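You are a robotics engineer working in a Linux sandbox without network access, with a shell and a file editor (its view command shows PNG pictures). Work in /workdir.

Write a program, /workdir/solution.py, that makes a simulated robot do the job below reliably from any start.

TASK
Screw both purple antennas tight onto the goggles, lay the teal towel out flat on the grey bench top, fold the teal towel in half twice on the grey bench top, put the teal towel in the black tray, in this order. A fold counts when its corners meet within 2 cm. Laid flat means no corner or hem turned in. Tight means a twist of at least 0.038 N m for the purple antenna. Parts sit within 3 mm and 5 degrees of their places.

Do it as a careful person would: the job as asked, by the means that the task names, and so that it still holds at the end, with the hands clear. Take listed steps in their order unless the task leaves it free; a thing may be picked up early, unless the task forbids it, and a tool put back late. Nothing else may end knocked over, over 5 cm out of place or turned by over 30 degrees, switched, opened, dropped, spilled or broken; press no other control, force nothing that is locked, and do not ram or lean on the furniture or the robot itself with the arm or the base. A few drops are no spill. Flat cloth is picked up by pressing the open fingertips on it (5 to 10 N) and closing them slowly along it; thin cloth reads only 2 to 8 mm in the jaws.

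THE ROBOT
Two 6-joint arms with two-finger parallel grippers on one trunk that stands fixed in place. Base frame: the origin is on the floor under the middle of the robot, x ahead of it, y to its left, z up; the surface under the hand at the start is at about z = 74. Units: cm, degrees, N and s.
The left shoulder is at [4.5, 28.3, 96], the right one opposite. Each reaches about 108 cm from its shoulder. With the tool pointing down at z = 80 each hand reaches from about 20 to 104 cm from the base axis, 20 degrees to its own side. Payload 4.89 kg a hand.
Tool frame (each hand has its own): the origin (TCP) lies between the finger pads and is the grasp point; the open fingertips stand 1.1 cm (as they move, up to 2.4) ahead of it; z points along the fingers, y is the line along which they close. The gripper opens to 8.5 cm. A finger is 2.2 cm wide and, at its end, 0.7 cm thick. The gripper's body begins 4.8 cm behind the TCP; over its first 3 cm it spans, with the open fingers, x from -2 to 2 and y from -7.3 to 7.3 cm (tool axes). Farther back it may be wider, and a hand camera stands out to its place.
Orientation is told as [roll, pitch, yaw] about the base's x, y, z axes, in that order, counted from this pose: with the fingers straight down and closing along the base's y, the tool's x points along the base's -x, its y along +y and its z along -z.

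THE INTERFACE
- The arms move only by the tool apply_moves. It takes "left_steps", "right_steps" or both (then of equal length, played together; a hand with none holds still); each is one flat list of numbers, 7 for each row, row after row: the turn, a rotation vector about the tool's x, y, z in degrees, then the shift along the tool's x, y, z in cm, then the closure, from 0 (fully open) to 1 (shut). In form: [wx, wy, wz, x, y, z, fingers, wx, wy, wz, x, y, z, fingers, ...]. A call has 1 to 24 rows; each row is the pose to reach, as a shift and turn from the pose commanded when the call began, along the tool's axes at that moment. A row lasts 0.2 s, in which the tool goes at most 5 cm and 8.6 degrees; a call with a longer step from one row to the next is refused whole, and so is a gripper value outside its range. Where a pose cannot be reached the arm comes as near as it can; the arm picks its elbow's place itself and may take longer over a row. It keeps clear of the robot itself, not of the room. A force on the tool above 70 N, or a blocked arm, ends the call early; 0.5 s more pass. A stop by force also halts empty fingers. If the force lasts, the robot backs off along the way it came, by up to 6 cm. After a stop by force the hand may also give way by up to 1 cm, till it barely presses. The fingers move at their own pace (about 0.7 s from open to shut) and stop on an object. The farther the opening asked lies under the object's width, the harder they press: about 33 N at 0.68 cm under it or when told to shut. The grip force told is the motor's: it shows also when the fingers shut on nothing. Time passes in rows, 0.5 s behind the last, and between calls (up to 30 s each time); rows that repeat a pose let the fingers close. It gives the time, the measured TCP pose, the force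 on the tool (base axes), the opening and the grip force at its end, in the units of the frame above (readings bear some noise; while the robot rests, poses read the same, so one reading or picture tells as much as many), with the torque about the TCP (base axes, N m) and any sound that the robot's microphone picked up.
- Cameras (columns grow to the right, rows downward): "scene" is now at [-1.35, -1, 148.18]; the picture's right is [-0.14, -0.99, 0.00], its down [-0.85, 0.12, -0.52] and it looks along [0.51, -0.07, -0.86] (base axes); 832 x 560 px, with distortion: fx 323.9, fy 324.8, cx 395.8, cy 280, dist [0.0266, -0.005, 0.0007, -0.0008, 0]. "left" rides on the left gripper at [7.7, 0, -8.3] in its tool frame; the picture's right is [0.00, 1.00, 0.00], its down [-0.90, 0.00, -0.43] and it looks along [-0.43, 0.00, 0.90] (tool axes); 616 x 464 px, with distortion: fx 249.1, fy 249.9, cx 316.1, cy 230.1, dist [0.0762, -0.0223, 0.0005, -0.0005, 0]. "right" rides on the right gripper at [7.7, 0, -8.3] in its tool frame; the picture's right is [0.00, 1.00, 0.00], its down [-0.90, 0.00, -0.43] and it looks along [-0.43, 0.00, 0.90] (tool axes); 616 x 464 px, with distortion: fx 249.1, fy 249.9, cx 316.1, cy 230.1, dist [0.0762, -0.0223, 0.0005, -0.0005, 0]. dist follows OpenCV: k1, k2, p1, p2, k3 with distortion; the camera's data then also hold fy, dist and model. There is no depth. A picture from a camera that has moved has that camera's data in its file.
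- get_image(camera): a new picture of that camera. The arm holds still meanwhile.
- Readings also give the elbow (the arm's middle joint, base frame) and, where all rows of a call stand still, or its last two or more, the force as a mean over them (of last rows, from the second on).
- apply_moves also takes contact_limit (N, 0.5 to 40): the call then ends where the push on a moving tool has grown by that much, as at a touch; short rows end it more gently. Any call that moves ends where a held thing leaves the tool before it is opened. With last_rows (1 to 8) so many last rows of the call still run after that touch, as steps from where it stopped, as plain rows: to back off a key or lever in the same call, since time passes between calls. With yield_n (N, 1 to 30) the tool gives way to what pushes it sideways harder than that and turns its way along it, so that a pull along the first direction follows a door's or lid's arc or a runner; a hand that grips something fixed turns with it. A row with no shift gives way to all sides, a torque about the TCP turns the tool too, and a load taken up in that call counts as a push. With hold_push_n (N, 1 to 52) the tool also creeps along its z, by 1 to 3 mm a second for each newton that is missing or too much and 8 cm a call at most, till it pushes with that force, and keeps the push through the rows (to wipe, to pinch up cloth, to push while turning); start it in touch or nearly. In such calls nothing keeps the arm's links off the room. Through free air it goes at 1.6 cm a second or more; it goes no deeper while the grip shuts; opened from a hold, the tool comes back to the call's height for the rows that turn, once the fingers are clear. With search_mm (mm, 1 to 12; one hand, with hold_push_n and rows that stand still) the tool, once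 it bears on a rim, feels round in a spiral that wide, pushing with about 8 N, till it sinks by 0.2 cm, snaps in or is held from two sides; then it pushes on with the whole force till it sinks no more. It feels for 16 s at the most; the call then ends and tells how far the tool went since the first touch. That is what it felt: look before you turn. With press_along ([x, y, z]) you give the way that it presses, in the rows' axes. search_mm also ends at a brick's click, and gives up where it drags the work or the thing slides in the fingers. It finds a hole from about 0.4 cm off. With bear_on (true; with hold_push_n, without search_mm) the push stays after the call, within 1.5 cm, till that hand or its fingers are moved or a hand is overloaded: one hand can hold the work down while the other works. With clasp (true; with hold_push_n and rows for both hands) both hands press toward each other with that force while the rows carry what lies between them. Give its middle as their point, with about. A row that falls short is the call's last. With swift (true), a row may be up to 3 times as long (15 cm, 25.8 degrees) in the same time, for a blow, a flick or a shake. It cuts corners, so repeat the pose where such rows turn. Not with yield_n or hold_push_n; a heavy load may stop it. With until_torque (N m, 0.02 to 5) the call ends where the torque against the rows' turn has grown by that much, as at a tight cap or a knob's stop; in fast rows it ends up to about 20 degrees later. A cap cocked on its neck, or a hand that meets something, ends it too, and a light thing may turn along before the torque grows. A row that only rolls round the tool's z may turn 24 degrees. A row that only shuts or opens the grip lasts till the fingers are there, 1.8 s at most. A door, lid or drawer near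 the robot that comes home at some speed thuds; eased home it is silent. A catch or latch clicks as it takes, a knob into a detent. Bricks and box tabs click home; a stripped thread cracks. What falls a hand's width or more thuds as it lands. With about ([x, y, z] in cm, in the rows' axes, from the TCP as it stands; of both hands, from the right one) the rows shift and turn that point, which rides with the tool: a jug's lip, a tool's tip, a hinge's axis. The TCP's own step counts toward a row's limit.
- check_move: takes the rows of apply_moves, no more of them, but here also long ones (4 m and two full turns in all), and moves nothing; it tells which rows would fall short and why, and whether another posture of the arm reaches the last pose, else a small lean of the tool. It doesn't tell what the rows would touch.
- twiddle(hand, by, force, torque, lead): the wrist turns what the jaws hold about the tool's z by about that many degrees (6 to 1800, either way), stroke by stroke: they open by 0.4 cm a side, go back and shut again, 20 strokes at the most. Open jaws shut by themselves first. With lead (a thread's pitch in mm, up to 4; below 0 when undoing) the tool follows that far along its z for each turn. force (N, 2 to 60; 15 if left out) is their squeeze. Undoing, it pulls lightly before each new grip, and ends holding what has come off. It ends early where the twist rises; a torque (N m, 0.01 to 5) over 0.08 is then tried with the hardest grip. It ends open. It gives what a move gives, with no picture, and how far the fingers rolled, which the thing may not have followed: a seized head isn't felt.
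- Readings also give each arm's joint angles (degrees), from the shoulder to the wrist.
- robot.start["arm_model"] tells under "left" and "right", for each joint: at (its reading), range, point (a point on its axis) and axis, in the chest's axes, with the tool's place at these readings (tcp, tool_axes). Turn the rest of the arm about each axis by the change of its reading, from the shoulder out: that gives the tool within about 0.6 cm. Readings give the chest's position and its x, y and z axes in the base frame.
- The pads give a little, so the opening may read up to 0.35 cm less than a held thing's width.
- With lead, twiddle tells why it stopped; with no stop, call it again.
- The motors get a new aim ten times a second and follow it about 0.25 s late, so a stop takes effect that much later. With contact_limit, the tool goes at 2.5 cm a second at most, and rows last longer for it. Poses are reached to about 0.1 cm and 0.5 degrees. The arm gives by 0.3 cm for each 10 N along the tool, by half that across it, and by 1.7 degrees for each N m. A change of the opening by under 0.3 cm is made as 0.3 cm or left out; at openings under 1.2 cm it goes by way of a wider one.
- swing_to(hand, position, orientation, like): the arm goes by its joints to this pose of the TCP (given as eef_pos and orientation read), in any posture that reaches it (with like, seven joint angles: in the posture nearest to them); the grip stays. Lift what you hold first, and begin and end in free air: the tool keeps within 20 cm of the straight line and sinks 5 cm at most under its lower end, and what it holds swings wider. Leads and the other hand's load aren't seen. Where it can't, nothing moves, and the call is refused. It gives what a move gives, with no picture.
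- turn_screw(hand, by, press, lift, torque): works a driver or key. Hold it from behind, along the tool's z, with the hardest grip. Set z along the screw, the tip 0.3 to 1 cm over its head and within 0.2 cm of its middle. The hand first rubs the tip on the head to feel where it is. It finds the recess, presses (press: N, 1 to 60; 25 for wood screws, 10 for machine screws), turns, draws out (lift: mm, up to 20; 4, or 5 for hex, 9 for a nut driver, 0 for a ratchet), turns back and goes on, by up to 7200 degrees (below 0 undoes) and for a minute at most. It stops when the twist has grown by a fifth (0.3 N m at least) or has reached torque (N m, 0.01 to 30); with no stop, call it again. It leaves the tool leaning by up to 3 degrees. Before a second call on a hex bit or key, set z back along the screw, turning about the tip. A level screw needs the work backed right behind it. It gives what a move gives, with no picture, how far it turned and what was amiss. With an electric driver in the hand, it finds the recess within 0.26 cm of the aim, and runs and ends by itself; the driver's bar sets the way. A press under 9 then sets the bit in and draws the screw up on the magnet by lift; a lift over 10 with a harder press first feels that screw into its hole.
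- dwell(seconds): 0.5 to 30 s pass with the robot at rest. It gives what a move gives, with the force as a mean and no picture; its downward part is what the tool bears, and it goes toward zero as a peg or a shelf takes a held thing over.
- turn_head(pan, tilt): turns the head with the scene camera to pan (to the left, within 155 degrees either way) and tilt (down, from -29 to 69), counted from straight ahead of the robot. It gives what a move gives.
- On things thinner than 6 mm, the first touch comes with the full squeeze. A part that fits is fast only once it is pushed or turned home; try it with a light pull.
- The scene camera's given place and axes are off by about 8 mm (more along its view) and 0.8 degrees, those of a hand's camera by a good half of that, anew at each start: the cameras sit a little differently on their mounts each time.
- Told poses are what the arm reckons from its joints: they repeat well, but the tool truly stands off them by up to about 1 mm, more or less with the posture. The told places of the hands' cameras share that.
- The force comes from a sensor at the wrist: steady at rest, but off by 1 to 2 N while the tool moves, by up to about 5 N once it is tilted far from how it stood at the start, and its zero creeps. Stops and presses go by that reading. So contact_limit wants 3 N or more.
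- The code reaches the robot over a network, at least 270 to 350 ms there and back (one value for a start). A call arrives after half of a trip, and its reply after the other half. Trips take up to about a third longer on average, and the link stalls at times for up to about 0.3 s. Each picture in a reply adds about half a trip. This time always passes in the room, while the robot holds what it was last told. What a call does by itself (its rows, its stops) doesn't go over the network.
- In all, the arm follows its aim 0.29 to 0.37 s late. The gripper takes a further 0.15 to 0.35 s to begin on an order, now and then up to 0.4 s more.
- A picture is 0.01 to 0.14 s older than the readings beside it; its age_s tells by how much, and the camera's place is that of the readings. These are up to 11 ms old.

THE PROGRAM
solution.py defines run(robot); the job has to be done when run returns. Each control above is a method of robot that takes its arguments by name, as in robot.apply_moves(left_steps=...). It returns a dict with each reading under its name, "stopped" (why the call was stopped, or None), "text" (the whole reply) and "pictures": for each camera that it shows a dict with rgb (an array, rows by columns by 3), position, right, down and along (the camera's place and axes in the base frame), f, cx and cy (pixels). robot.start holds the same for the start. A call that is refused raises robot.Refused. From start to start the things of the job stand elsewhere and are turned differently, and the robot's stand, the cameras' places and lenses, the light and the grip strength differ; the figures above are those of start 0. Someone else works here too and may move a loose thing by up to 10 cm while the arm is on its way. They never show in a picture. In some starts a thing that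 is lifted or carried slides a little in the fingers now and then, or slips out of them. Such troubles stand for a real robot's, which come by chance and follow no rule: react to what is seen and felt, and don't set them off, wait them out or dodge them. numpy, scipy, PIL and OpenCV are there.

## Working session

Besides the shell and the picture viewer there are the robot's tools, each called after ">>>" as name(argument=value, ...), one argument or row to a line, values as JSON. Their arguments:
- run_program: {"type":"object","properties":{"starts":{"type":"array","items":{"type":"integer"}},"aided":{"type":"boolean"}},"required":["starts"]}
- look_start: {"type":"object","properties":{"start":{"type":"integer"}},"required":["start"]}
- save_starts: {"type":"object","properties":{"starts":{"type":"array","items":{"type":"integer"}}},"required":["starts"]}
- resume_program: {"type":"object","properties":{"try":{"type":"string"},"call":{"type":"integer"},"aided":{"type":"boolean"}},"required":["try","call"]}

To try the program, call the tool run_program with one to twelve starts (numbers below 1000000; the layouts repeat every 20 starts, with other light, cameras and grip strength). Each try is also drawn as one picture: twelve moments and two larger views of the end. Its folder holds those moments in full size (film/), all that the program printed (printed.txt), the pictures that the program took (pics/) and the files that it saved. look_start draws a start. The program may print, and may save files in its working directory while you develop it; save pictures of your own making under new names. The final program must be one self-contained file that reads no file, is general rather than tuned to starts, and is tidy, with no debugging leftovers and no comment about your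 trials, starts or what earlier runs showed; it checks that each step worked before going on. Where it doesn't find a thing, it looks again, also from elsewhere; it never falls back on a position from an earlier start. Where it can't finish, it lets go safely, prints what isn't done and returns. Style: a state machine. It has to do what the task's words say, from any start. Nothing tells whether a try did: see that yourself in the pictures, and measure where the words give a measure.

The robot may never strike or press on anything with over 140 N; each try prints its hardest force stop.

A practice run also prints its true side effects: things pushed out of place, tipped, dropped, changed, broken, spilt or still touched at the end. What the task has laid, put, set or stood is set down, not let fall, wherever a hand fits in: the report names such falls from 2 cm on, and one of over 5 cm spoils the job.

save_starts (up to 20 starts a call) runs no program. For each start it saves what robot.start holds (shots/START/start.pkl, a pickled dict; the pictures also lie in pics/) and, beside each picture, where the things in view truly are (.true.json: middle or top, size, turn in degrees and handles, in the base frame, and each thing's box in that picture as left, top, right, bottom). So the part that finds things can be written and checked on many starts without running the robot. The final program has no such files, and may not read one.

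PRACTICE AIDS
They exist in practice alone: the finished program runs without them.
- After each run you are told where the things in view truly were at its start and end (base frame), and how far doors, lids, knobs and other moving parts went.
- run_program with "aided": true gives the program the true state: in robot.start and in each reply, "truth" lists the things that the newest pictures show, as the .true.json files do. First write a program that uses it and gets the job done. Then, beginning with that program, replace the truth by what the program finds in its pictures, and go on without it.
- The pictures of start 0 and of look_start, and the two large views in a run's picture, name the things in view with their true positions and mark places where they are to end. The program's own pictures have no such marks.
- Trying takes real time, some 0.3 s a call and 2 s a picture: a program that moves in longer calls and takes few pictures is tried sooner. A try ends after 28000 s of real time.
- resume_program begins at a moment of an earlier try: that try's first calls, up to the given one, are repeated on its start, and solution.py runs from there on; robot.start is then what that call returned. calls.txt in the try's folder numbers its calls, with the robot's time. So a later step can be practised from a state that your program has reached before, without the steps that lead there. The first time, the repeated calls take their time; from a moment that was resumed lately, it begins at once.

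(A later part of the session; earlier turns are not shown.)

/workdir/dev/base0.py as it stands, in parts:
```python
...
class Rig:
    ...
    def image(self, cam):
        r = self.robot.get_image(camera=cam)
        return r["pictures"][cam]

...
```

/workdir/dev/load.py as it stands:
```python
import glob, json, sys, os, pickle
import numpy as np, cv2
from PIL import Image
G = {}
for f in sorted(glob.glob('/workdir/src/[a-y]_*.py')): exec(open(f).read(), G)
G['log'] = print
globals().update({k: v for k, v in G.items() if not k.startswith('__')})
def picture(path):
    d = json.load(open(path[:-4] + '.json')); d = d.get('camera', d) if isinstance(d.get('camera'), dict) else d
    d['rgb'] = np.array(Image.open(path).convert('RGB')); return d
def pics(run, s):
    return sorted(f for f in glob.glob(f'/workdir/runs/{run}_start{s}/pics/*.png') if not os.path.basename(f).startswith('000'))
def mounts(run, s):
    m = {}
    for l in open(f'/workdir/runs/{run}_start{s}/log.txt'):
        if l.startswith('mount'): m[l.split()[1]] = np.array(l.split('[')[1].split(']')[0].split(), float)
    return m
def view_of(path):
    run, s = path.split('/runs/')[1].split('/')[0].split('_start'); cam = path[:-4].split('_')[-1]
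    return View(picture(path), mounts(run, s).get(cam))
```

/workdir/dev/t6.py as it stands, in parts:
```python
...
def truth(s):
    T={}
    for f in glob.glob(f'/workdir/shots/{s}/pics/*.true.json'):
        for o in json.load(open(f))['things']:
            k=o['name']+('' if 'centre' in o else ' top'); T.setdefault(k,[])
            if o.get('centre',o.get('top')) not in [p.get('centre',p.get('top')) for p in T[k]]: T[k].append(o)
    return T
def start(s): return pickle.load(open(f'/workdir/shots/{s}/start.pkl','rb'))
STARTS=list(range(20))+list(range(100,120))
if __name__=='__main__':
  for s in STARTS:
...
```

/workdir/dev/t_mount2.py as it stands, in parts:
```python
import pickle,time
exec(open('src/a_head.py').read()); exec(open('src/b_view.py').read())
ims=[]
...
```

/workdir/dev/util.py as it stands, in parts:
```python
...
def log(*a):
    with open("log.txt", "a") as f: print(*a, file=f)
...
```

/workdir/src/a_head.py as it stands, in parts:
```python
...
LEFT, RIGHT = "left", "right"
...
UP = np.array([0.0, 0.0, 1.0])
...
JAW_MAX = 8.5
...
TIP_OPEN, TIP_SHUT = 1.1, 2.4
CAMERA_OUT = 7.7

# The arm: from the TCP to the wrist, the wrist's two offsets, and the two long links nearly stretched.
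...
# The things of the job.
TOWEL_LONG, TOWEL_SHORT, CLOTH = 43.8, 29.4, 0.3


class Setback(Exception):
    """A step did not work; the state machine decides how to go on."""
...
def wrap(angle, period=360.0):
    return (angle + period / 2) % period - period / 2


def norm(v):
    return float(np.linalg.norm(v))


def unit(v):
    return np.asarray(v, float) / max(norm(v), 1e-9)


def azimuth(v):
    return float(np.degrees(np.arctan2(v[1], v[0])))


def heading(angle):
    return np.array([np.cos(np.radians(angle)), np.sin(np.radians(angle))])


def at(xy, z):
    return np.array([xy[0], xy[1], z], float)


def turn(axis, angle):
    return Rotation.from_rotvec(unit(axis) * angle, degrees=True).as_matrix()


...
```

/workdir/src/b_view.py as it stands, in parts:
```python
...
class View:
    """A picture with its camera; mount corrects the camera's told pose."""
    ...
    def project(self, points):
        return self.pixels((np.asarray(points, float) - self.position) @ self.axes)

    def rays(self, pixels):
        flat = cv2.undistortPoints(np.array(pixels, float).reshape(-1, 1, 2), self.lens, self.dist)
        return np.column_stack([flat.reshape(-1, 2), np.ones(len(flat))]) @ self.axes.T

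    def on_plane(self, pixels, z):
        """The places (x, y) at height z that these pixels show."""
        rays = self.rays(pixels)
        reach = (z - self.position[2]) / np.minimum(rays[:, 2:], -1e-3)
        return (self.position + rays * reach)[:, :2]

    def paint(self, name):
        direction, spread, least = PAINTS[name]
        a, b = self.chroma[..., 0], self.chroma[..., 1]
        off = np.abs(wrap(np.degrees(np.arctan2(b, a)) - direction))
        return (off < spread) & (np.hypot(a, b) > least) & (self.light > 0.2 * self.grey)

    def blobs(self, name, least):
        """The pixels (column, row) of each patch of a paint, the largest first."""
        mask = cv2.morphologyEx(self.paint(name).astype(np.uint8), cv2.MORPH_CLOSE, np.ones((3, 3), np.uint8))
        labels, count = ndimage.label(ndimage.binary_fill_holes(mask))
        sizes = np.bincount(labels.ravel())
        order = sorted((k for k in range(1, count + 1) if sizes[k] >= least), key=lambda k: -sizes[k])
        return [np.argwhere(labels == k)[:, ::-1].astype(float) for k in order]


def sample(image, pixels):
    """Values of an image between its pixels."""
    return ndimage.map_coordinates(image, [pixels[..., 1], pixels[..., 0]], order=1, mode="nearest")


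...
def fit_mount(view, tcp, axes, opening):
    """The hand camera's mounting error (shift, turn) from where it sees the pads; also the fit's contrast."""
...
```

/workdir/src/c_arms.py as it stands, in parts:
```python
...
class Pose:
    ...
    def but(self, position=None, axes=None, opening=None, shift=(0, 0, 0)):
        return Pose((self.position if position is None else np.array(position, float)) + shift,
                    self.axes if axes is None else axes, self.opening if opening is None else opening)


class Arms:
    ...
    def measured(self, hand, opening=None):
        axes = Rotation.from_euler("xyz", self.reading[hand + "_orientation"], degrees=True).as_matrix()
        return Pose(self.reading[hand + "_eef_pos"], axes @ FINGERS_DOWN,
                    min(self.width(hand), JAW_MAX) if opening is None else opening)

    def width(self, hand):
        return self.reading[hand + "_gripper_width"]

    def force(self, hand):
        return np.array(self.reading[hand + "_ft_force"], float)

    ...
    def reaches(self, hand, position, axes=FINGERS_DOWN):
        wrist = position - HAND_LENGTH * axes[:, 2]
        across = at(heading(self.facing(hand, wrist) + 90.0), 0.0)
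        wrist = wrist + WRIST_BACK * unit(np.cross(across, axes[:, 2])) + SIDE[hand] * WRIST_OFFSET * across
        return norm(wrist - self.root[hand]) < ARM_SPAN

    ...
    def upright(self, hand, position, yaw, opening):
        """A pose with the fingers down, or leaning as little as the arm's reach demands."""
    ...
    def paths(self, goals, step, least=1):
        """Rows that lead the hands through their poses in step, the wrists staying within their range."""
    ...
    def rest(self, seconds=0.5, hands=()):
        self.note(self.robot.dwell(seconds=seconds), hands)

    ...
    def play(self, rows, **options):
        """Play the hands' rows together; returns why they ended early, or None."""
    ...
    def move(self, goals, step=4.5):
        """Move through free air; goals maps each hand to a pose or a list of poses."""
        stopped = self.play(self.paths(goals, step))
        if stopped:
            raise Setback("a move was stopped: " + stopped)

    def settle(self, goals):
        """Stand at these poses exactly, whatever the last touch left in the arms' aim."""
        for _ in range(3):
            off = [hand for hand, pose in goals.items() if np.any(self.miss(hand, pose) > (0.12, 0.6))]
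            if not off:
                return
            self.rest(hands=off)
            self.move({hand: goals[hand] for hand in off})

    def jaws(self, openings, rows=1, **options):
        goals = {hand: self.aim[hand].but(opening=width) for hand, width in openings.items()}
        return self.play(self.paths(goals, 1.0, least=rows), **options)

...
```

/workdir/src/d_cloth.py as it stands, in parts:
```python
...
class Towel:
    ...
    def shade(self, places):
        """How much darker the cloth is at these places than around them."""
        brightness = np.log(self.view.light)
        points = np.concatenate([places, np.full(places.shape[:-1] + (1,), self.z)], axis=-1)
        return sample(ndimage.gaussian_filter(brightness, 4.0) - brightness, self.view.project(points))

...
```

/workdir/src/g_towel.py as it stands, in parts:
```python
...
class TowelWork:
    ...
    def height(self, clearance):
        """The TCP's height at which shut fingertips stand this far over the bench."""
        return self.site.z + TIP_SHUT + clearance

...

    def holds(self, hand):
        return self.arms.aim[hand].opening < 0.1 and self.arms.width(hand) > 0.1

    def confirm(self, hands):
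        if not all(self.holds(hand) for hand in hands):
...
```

View /workdir/v/a.png

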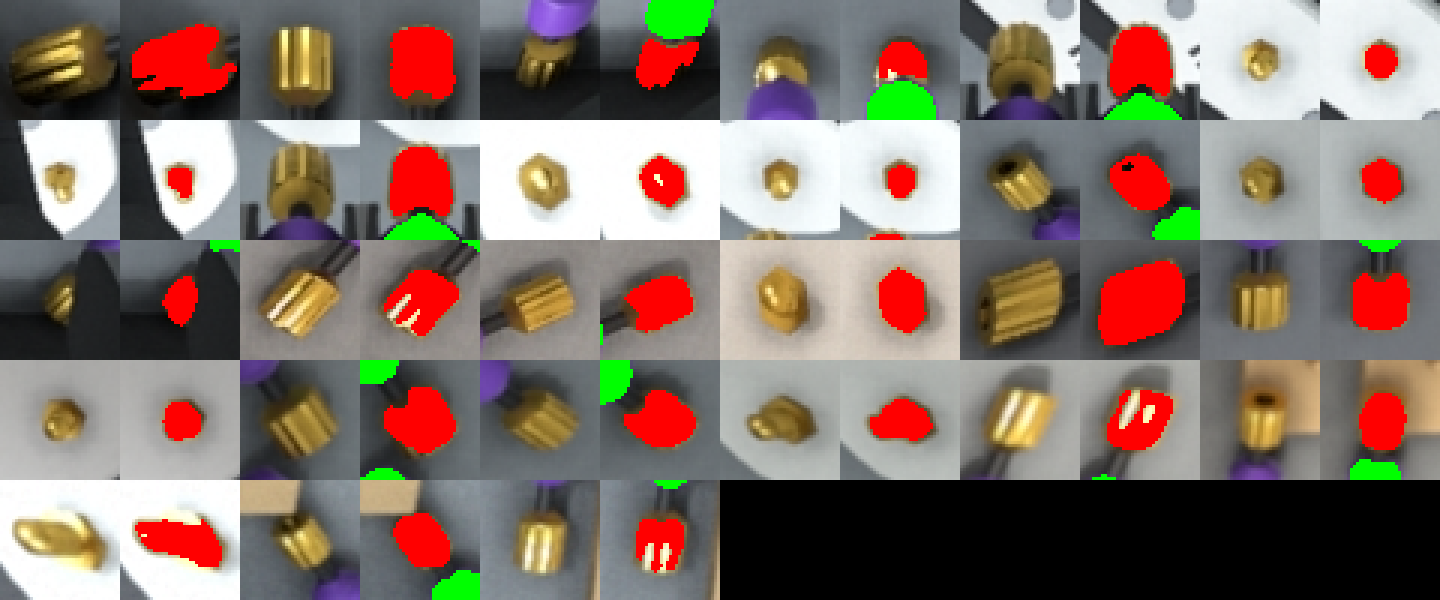

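```bash
cd /workdir && grep -h "^mount" runs/0[2-5]*/log.txt | awk '{print $2, substr($NF,1,3)}' | sort | uniq -c | tr '\n' ';'; cp src/g_towel.py dev/g_towel_052.py
python3 - <<'E'
import re
p='src/a_head.py'; s=open(p).read()
s=s.replace("""CAMERA_OUT = 7.7
""","""CLEAR_ROWS = 268  # Above this row of a hand's picture the fingers hide nothing.
""")
s=s.replace("""TOWEL_LONG, TOWEL_SHORT, CLOTH = 43.8, 29.4, 0.3
""","""BENCH_ABOUT = 74.0
TOWEL_LONG, TOWEL_SHORT, CLOTH = 43.8, 29.4, 0.3
TRAY_LONG, TRAY_SHORT, TRAY_HEIGHT = 28.5, 21.5, 3.5
GOGGLES_LONG, GOGGLES_SHORT, GOGGLES_TOP = 17.2, 11.9, 4.2
STUD_GAP, STUD_FORWARD, STUD_TOP = 10.0, 3.5, 5.2
CAP_WIDTH, CAP_TO_NUT, CAP_OVER_FOOT, ANTENNA_LENGTH = 1.66, 2.85, 3.6, 4.6
SEATED_FOOT, THREAD_LEAD_MM = 4.6, 0.7
""")
s=s.replace('''def turn(axis''','''def raised(places, z):
    return np.concatenate([places, np.full(np.shape(places)[:-1] + (1,), z)], axis=-1)


def turn(axis''')
open(p,'w').write(s)
p='src/b_view.py'; s=open(p).read()
a=s.index("    def blobs("); b=s.index("def sample(")
s=s[:a]+'''    def spots(self, name, least=8):
        """The middle pixel of each patch of a paint that the fingers leave in sight."""
        mask = cv2.morphologyEx(self.paint(name).astype(np.uint8), cv2.MORPH_CLOSE, np.ones((3, 3), np.uint8))
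        contours = cv2.findContours(mask, cv2.RETR_EXTERNAL, cv2.CHAIN_APPROX_SIMPLE)[0]
        moments = [cv2.moments(cv2.convexHull(contour)) for contour in contours]
        middles = [np.array([m["m10"], m["m01"]]) / m["m00"] for m in moments if m["m00"] >= least]
        return [middle for middle in middles if middle[1] < CLEAR_ROWS]

    def places(self, name, z):
        """Where the patches of a paint lie if they are at this height."""
        return [self.on_plane(spot, z)[0] for spot in self.spots(name)]

    def look_up(self, image, places, z):
        """The values of an image at places of this height; nan where those are out of sight."""
        pixels = self.project(raised(places, z))
        in_sight = np.all((pixels >= 0) & (pixels < (self.light.shape[1] - 1, CLEAR_ROWS)), axis=-1)
        return np.where(in_sight, sample(image.astype(np.float32), pixels), np.nan)

    def blackness(self):
        return np.clip((0.62 - self.light / self.grey) / 0.2, 0.0, 1.0) * (np.linalg.norm(self.chroma, axis=2) < 0.3)

    def clutter(self):
        """Where something other than the bare bench shows."""
        return (np.linalg.norm(self.chroma, axis=2) > 0.2) | (self.light < 0.45 * self.grey) | (self.light > 1.45 * self.grey)


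def grid(middle, half, cell):
    ticks = np.arange(-half, half + cell / 2, cell)
    return middle + np.stack(np.meshgrid(ticks, ticks, indexing="ij"), axis=-1)


def sightings(views, name):
    """The points at which the lines of sight to patches of a paint meet, one line from each of two views."""
    points = []
    for spots in itertools.product(*(view.spots(name, 25) for view in views)):
        across = [np.eye(3) - np.outer(*[unit(view.rays(spot)[0])] * 2) for view, spot in zip(views, spots)]
        point = np.linalg.solve(sum(across), sum(part @ view.position for part, view in zip(across, views)))
        if norm(across[0] @ (point - views[0].position)) < 0.6:
            points.append(point)
    return points


'''+s[b:]
open(p,'w').write(s)
p='src/d_cloth.py'; s=open(p).read()
s=s.replace("""        points = np.concatenate([places, np.full(places.shape[:-1] + (1,), self.z)], axis=-1)
        return sample(ndimage.gaussian_filter(brightness, 4.0) - brightness, self.view.project(points))""","""        return sample(ndimage.gaussian_filter(brightness, 4.0) - brightness, self.view.project(raised(places, self.z)))""")
open(p,'w').write(s)
E
cat > src/e_site.py <<'E'


# ---------------------------------------------------------------- seeing the bench and what stands on it

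def share(values):
    """The mean of values, of which those out of sight count as nought."""
    return float(np.mean(np.nan_to_num(values)))


class Goggles:
    """The goggles, known by their two studs; bare holds those that bear no antenna."""

    def __init__(self, studs, bare):
        self.studs, self.bare = studs, bare
        self.along = unit(studs[1] - studs[0])
        self.forward = heading(azimuth(self.along) - 90.0)
        self.middle = (studs[0] + studs[1]) / 2 - STUD_FORWARD * self.forward

    def outline(self, angles=np.arange(0, 360, 9), margin=0.0):
        angles = np.radians(angles)[:, None]
        return (self.middle + (GOGGLES_LONG / 2 + margin) * np.cos(angles) * self.along
                + (GOGGLES_SHORT / 2 + margin) * np.sin(angles) * self.forward)


def find_goggles(view, z):
    """Two studs, bare or capped, that stand on white with a black strap behind them."""
    capped = view.places("purple", z + SEATED_FOOT + CAP_OVER_FOOT - 0.2)
    bare = [place for place in view.places("gold", z + STUD_TOP - 0.5) if all(norm(place - c) > 1.6 for c in capped)]
    ring = np.array([heading(angle) for angle in range(0, 360, 20)])
    on_white = [(place, is_bare) for places, is_bare in ((bare, True), (capped, False)) for place in places
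                if share(view.look_up(view.light > 1.2 * view.grey, place + 1.3 * ring, z + GOGGLES_TOP)) > 0.4]
    black, best, least = view.blackness(), None, 0.45
    for pair in itertools.permutations(on_white, 2):
        if abs(norm(pair[0][0] - pair[1][0]) - STUD_GAP) < 1.2:
            goggles = Goggles([place for place, _ in pair], [place for place, is_bare in pair if is_bare])
            strap = np.array([goggles.outline(np.arange(215, 326, 5), margin) for margin in np.arange(-1.6, 0.7, 0.25)])
            merit = share(np.nan_to_num(view.look_up(black, strap, z + 2.5)).max(axis=0))
            if merit > least:
                best, least = goggles, merit
    return best


def tray_rim(middle, bearing, margin=0.0):
    """Points along the four sides of the tray's rim."""
    run = np.linspace(-0.9, 0.9, 25)[:, None]
    along, across = (TRAY_LONG / 2 + margin) * heading(bearing), (TRAY_SHORT / 2 + margin) * heading(bearing + 90.0)
    return middle + np.array([along + run * across, across + run * along, -along + run * across, -across + run * along])


def find_tray(view, z):
    """The middle and the bearing of the black rectangle that the tray's rim draws."""
    cell, black = 0.5, view.blackness()
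    places = grid(view.position[:2] + (8.0, 0.0), 50.0, cell)
    plan = np.nan_to_num(view.look_up(black, places, z + TRAY_HEIGHT))
    guesses = []
    for bearing in range(-90, 90, 4):
        kernel = np.zeros((91, 91), np.float32)
        for margin, weight in ((0.0, 0.01), (2.0, -0.005), (-4.0, -0.005)):
            np.add.at(kernel, tuple(np.round(tray_rim(0.0, bearing, margin).reshape(-1, 2).T / cell).astype(int) + 45), weight)
        fit = cv2.filter2D(plan.astype(np.float32), -1, kernel, borderType=cv2.BORDER_CONSTANT)
        guesses.append((fit.max(), *places.reshape(-1, 2)[fit.argmax()], bearing))

    def sides(pose):
        return [share(on) - share(off) / 2 for on, off in zip(*(
            view.look_up(black, tray_rim(pose[:2], pose[2], margin), z + TRAY_HEIGHT) for margin in (-0.1, 0.7)))]

    guess = np.array(max(guesses)[1:])
    pose = optimize.minimize(lambda pose: -sum(sides(pose)), guess, method="Nelder-Mead", options={
        "initial_simplex": guess + np.vstack([np.zeros(3), np.diag([0.5, 0.5, 2.0])])}).x
    return (pose[:2], pose[2]) if min(sides(pose)) > 0.2 and np.mean(sides(pose)) > 0.5 else None


def find_front(view, z, behind):
    """The x, short of a place on the bench, at which the floor gives way to the lighter top all along."""
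    places = grid(behind + (-34.0, 18.0), 32.0, 0.25)
    plan = view.look_up(np.log(view.light), places, z)
    steps = np.median(np.nan_to_num(plan[4:] - plan[:-4]), axis=1)
    k = int(np.argmax(ndimage.uniform_filter1d(steps, 3)))
    return float(places[k + 2, 0, 0]) if steps[k] > 0.12 else None


def find_wood(view, z, near):
    """The places that the wooden holder covers."""
    places = grid(near, 36.0, 0.5)
    return places[ndimage.binary_opening(view.look_up(view.paint("wood"), places, z + 1.8) > 0.5, np.ones((4, 4)))]


def find_caps(view, z, goggles):
    """The places of the antennas that are not on the goggles."""
    return [view.on_plane(spot, z + CAP_WIDTH / 2)[0] for spot in view.spots("purple", 20)
            if all(norm(view.on_plane(spot, z + SEATED_FOOT + CAP_OVER_FOOT)[0] - stud) > 1.6 for stud in goggles.studs)]


class Site:
    """Finds the bench and the things that stand on it, and the lane that they leave for the towel."""

    LOOKOUTS = ((42, -25), (62, -25), (45, -50), (42, 0), (62, -50), (62, 0), (80, -25), (42, -25))

    def __init__(self, arms):
        self.arms, self.z = arms, BENCH_ABOUT
        self.parking = {LEFT: (42.0, 50.0), RIGHT: (45.0, -28.0)}

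    def views(self, near=None, height=38.0):
        """The right hand's pictures, first of a likely place, then from one lookout after the other."""
        arms = self.arms
        for place in ([] if near is None else [near]) + list(self.LOOKOUTS):
            pose = arms.upright(RIGHT, at(place, self.z + height), 0.0, 0.0 if arms.holds(RIGHT) else JAW_MAX)
            risen = arms.aim[RIGHT].but(at(arms.aim[RIGHT].position, max(arms.aim[RIGHT].position[2], self.z + 14.0)))
            arms.move({RIGHT: [risen, pose]})
            yield arms.view(RIGHT)

    def search(self, what, find, near=None, height=38.0):
        for view in self.views(near, height):
            found = find(view)
            if found is not None:
                return found
        raise Setback(what + " cannot be seen")

    def survey(self):
        goggles = front = tray = None
        wood, caps = np.zeros((0, 2)), []
        for count, view in enumerate(self.views()):
            goggles, tray = goggles or find_goggles(view, self.z), tray or find_tray(view, self.z)
            if goggles:
                front = front or find_front(view, self.z, goggles.middle)
                wood = max(wood, find_wood(view, self.z, goggles.middle), key=len)
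                caps = max(caps, find_caps(view, self.z, goggles), key=len)
            if goggles and front and tray and (count > 1 or len(wood) > 100 and len(caps) >= len(goggles.bare)):
                break
        else:
            raise Setback("the goggles, the tray or the bench's edge cannot be seen")
        self.goggles, self.front, (self.tray, self.tray_heading), self.wood, self.caps = goggles, front, tray, wood, caps
        self.near = max(front + 3.5, 37.0)
        self.right = self.obstacles()[:, 1].max() + 10.0
        self.parking[RIGHT] = (45.0, min(-28.0, self.right - 35.0))

    def obstacles(self):
        return np.vstack([self.goggles.outline(), self.wood])

    def clearance(self, place):
        return float(np.linalg.norm(self.obstacles() - place, axis=1).min())

    def free_spot(self):
        """A place behind the other things at which the right hand has room to lean to either side."""
        others = np.vstack([self.obstacles(), tray_rim(self.tray, self.tray_heading).reshape(-1, 2), *self.caps])
        spots = [np.array([self.front + depth, self.tray[1] + aside]) for depth in range(36, 56, 2) for aside in range(0, 26, 2)]
        spots = [spot for spot in spots if self.arms.reaches(RIGHT, at(spot + (3.0, 0.0), self.z + 16.0))]
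        if not spots:
            raise Setback("no free place of the bench is within reach")
        return max(spots, key=lambda spot: min(np.linalg.norm(others - spot, axis=1).min(), 10.0)
                   - 0.05 * norm(spot - self.goggles.middle))

    def feel_top(self, place):
        """Learn the bench's height by touching it."""
        arms = self.arms
        above = arms.upright(RIGHT, at(place, self.z + 14.0), 0.0, 0.0)
        arms.move({RIGHT: [above, above.but(at(place, self.z + TIP_SHUT + 2.0))]})
        touched = arms.touch(RIGHT, 4.0)
        z = arms.measured(RIGHT).position[2] - TIP_SHUT
        arms.move({RIGHT: above})
        if not touched:
            raise Setback("the bench's top was not felt")
        self.z = z
E
python3 - <<'E'
p='/workdir/src/c_arms.py'; s=open(p).read()
s=s.replace('''    def force(self, hand):''','''    def holds(self, hand):
        return self.aim[hand].opening < 0.1 and self.width(hand) > 0.1

    def force(self, hand):''')
a=s.index("    def settle("); b=s.index("    def jaws(")
s=s[:a]+'''    def touch(self, hand, depth, step=0.2):
        """Sink by this much at most; returns whether the hand met something."""
        return bool(self.play(self.paths({hand: self.aim[hand].but(shift=-depth * UP)}, step), contact_limit=3.0))

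'''+s[b:]
s=s.rstrip('\n')+'''

    def calibrate(self, hand):
        """Learn how the camera sits on the open hand; returns whether the pads showed well enough."""
        self.mount.pop(hand, None)
        self.rest()
        pose = self.measured(hand)
        self.mount[hand], agreement = fit_mount(self.view(hand), pose.position, pose.axes, self.width(hand))
        log("mount", hand, self.mount[hand].round(2), agreement)  # dev
        return agreement > 0.35
'''
open(p,'w').write(s)
E
cat > dev/t8.py <<'E'
from t6 import *
import time
for s in STARTS:
    d=start(s); T=truth(s); T0=truth(s%20); v=View(d['pictures']['right']); t0=time.time()
    g=find_goggles(v,74); tr=find_tray(v,74); G0=T0['video goggles'][0]; b=T0['grey bench top top'][0]['top']
    gm=np.array(G0['centre'][:2]); fr=find_front(v,74,gm); w=find_wood(v,74,gm)
    vis=np.isfinite(v.look_up(v.light,tray_rim(np.array([b[0]-16,b[1]-67.8]),0),77.5)).mean(axis=1)
    gv=np.isfinite(v.look_up(v.light,gm+8*np.array([heading(a) for a in range(0,360,20)]),77.5)).mean()
    print(s,'gog vis %.1f'%gv,None if g is None else ((g.middle-gm).round(1),round(wrap(azimuth(g.along)-G0['yaw'])),len(g.bare)),'| tray vis',vis.round(1),None if tr is None else ((tr[0]-(b[0]-16,b[1]-67.8)).round(1),round(tr[1])),'| front',None if fr is None else round(fr-b[0]+34.2,1),'vis',int(np.isfinite(v.look_up(v.light,np.array([b[0]-35,gm[1]+18]),74))) if 0 else '','| wood',len(w),len(v.spots('purple',20)),'%.1fs'%(time.time()-t0))
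E
cd dev; sed -i 's/^if __name__/if __name__/' t6.py; python3 t8.py
```

```text
    151 left 0.5;     87 left 0.6;    183 right 0.5;     55 right 0.6;0 gog vis 0.5 None | tray vis [1.  0.8 0.  0.8] None | front None vis  | wood 167 2 0.2s
1 gog vis 0.6 None | tray vis [1.  0.7 0.  0.6] None | front None vis  | wood 158 1 0.2s
2 gog vis 1.0 (array([-0.2, -0.1]), -1, 2) | tray vis [0. 1. 1. 1.] None | front -1.0 vis  | wood 171 2 0.2s
3 gog vis 1.0 (array([-0.3, -0.1]), 0, 2) | tray vis [1. 1. 0. 1.] None | front None vis  | wood 167 1 0.2s
4 gog vis 1.0 (array([ 0.3, -0.3]), 0, 2) | tray vis [1. 1. 0. 1.] None | front None vis  | wood 168 2 0.2s
5 gog vis 0.6 None | tray vis [1.  0.7 0.  0.7] None | front None vis  | wood 175 2 0.2s
6 gog vis 0.0 None | tray vis [1.  0.1 0.  0.1] None | front None vis  | wood 105 2 0.3s
7 gog vis 1.0 (array([0.1, 0.3]), 0, 2) | tray vis [1. 1. 1. 1.] (array([-0.1,  0.5]), 0) | front None vis  | wood 185 2 0.2s
8 gog vis 0.6 None | tray vis [1.  0.8 0.  0.8] None | front None vis  | wood 147 2 0.3s
9 gog vis 0.7 None | tray vis [1.  1.  0.  0.9] None | front None vis  | wood 180 2 0.2s
10 gog vis 0.3 None | tray vis [1.  0.6 0.  0.6] None | front None vis  | wood 168 2 0.2s
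11 gog vis 1.0 (array([-0.7,  0.2]), 0, 2) | tray vis [1. 1. 1. 1.] (array([-0.6, -0. ]), 0) | front None vis  | wood 174 2 0.2s
12 gog vis 0.0 None | tray vis [1.  0.3 0.  0.1] None | front None vis  | wood 160 2 0.2s
13 gog vis 0.3 None | tray vis [1.  0.5 0.  0.5] None | front None vis  | wood 147 2 0.2s
14 gog vis 1.0 (array([0.4, 0.1]), -1, 2) | tray vis [0.  0.7 1.  0.7] None | front -0.4 vis  | wood 0 1 0.2s
15 gog vis 0.0 None | tray vis [1.  0.1 0.  0.1] None | front None vis  | wood 0 0 0.2s
16 gog vis 1.0 None | tray vis [1. 1. 0. 1.] (array([ 0.7, -0.1]), 0) | front None vis  | wood 203 2 0.2s
17 gog vis 0.2 None | tray vis [1.  0.6 0.  0.6] None | front None vis  | wood 168 2 0.2s
18 gog vis 0.8 (array([ 0.8, -0.8]), 0, 2) | tray vis [1.  0.8 0.  0.8] None | front None vis  | wood 167 2 0.3s
19 gog vis 1.0 None | tray vis [1. 1. 1. 1.] (array([-0.9,  0. ]), 0) | front -1.7 vis  | wood 162 2 0.2s
100 gog vis 0.0 None | tray vis [1. 0. 0. 0.] None | front None vis  | wood 0 2 0.2s
101 gog vis 1.0 (array([-0.2, -0.2]), 0, 2) | tray vis [0. 1. 1. 1.] None | front None vis  | wood 180 2 0.2s
102 gog vis 1.0 (array([0.3, 0.2]), 0, 2) | tray vis [1.  1.  0.9 0.8] None | front None vis  | wood 157 2 0.2s
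103 gog vis 0.4 None | tray vis [1.  0.5 0.  0.5] None | front None vis  | wood 168 2 0.2s
104 gog vis 1.0 (array([0.3, 0.3]), 0, 2) | tray vis [0. 1. 1. 1.] None | front -0.6 vis  | wood 175 0 0.2s
105 gog vis 0.0 None | tray vis [0.8 0.  0.  0. ] None | front None vis  | wood 0 2 0.2s
106 gog vis 0.0 None | tray vis [1.  0.4 0.  0.3] None | front None vis  | wood 162 2 0.2s
107 gog vis 0.2 None | tray vis [1.  0.6 0.  0.6] None | front None vis  | wood 168 2 0.2s
108 gog vis 0.6 None | tray vis [1.  0.8 0.  0.8] None | front None vis  | wood 173 2 0.2s
109 gog vis 0.0 None | tray vis [1.  0.4 0.  0.4] None | front None vis  | wood 160 2 0.2s
110 gog vis 0.4 None | tray vis [1.  0.6 0.  0.6] None | front None vis  | wood 175 2 0.2s
111 gog vis 1.0 None | tray vis [0.  0.8 1.  0.8] None | front -1.1 vis  | wood 101 1 0.3s
112 gog vis 0.3 None | tray vis [1.  0.6 0.  0.6] None | front None vis  | wood 140 2 0.2s
113 gog vis 1.0 (array([-0.1, -0.2]), 0, 2) | tray vis [1. 1. 1. 1.] (array([0. , 0.4]), 0) | front None vis  | wood 166 1 0.2s
114 gog vis 0.7 (array([ 0.8, -1.3]), 0, 2) | tray vis [1. 1. 0. 1.] None | front None vis  | wood 164 2 0.2s
115 gog vis 0.6 None | tray vis [1.  0.8 0.  0.8] None | front None vis  | wood 172 2 0.2s
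116 gog vis 0.6 None | tray vis [1.  0.8 0.  0.7] None | front None vis  | wood 168 2 0.2s
117 gog vis 0.0 None | tray vis [1.  0.2 0.  0.2] None | front None vis  | wood 173 1 0.2s
118 gog vis 1.0 None | tray vis [1.  1.  0.  0.9] None | front None vis  | wood 175 2 0.2s
119 gog vis 1.0 (array([ 0. , -0.9]), 0, 2) | tray vis [0.  0.9 1.  0.9] None | front -0.5 vis  | wood 167 1 0.2s
```

```bash
cd /workdir/dev && python3 - <<'E'
from t6 import *
ims=[]
for s in (16,19,111,118,102,104):
    d=start(s); v=View(d['pictures']['right']); im=v.rgb[:,:,::-1].copy()
    for p in v.spots('gold'): cv2.circle(im,tuple(int(x) for x in p),9,(0,0,255),1)
    b=(v.blackness()*255).astype(np.uint8)
    ims.append(np.vstack([im[:290],cv2.cvtColor(b,cv2.COLOR_GRAY2BGR)[:290]])); print(s,v.grey,[p.round(1) for p in v.places('gold',78.7)])
cv2.imwrite('/workdir/v/a.png',cv2.resize(np.vstack([np.hstack(ims[:3]),np.hstack(ims[3:])]),None,fx=.85,fy=.85,interpolation=cv2.INTER_AREA))
E
```

```text
16 118.1548843383789 [array([ 55.9, -26.4]), array([ 46.4, -41.9]), array([ 43.6, -28.9]), array([ 40.6, -17.6])]
19 133.3104248046875 [array([49.7, -8.7]), array([ 47.7, -16.2])]
111 127.26648712158203 [array([ 58.3, -35. ]), array([ 48.4, -34.4]), array([ 39.7, -27.3])]
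118 139.7908935546875 [array([ 69.2, -31.9]), array([ 68.4, -27.1]), array([ 49.9, -35.1]), array([ 49.1, -23.8])]
102 139.04037475585938 [array([ 64.1, -11.9]), array([ 61.6, -17.6]), array([55.2, -5.8]), array([44.6, -6.2])]
104 122.9054183959961 [array([ 48.6, -29.1]), array([ 45.2, -18.7])]
```

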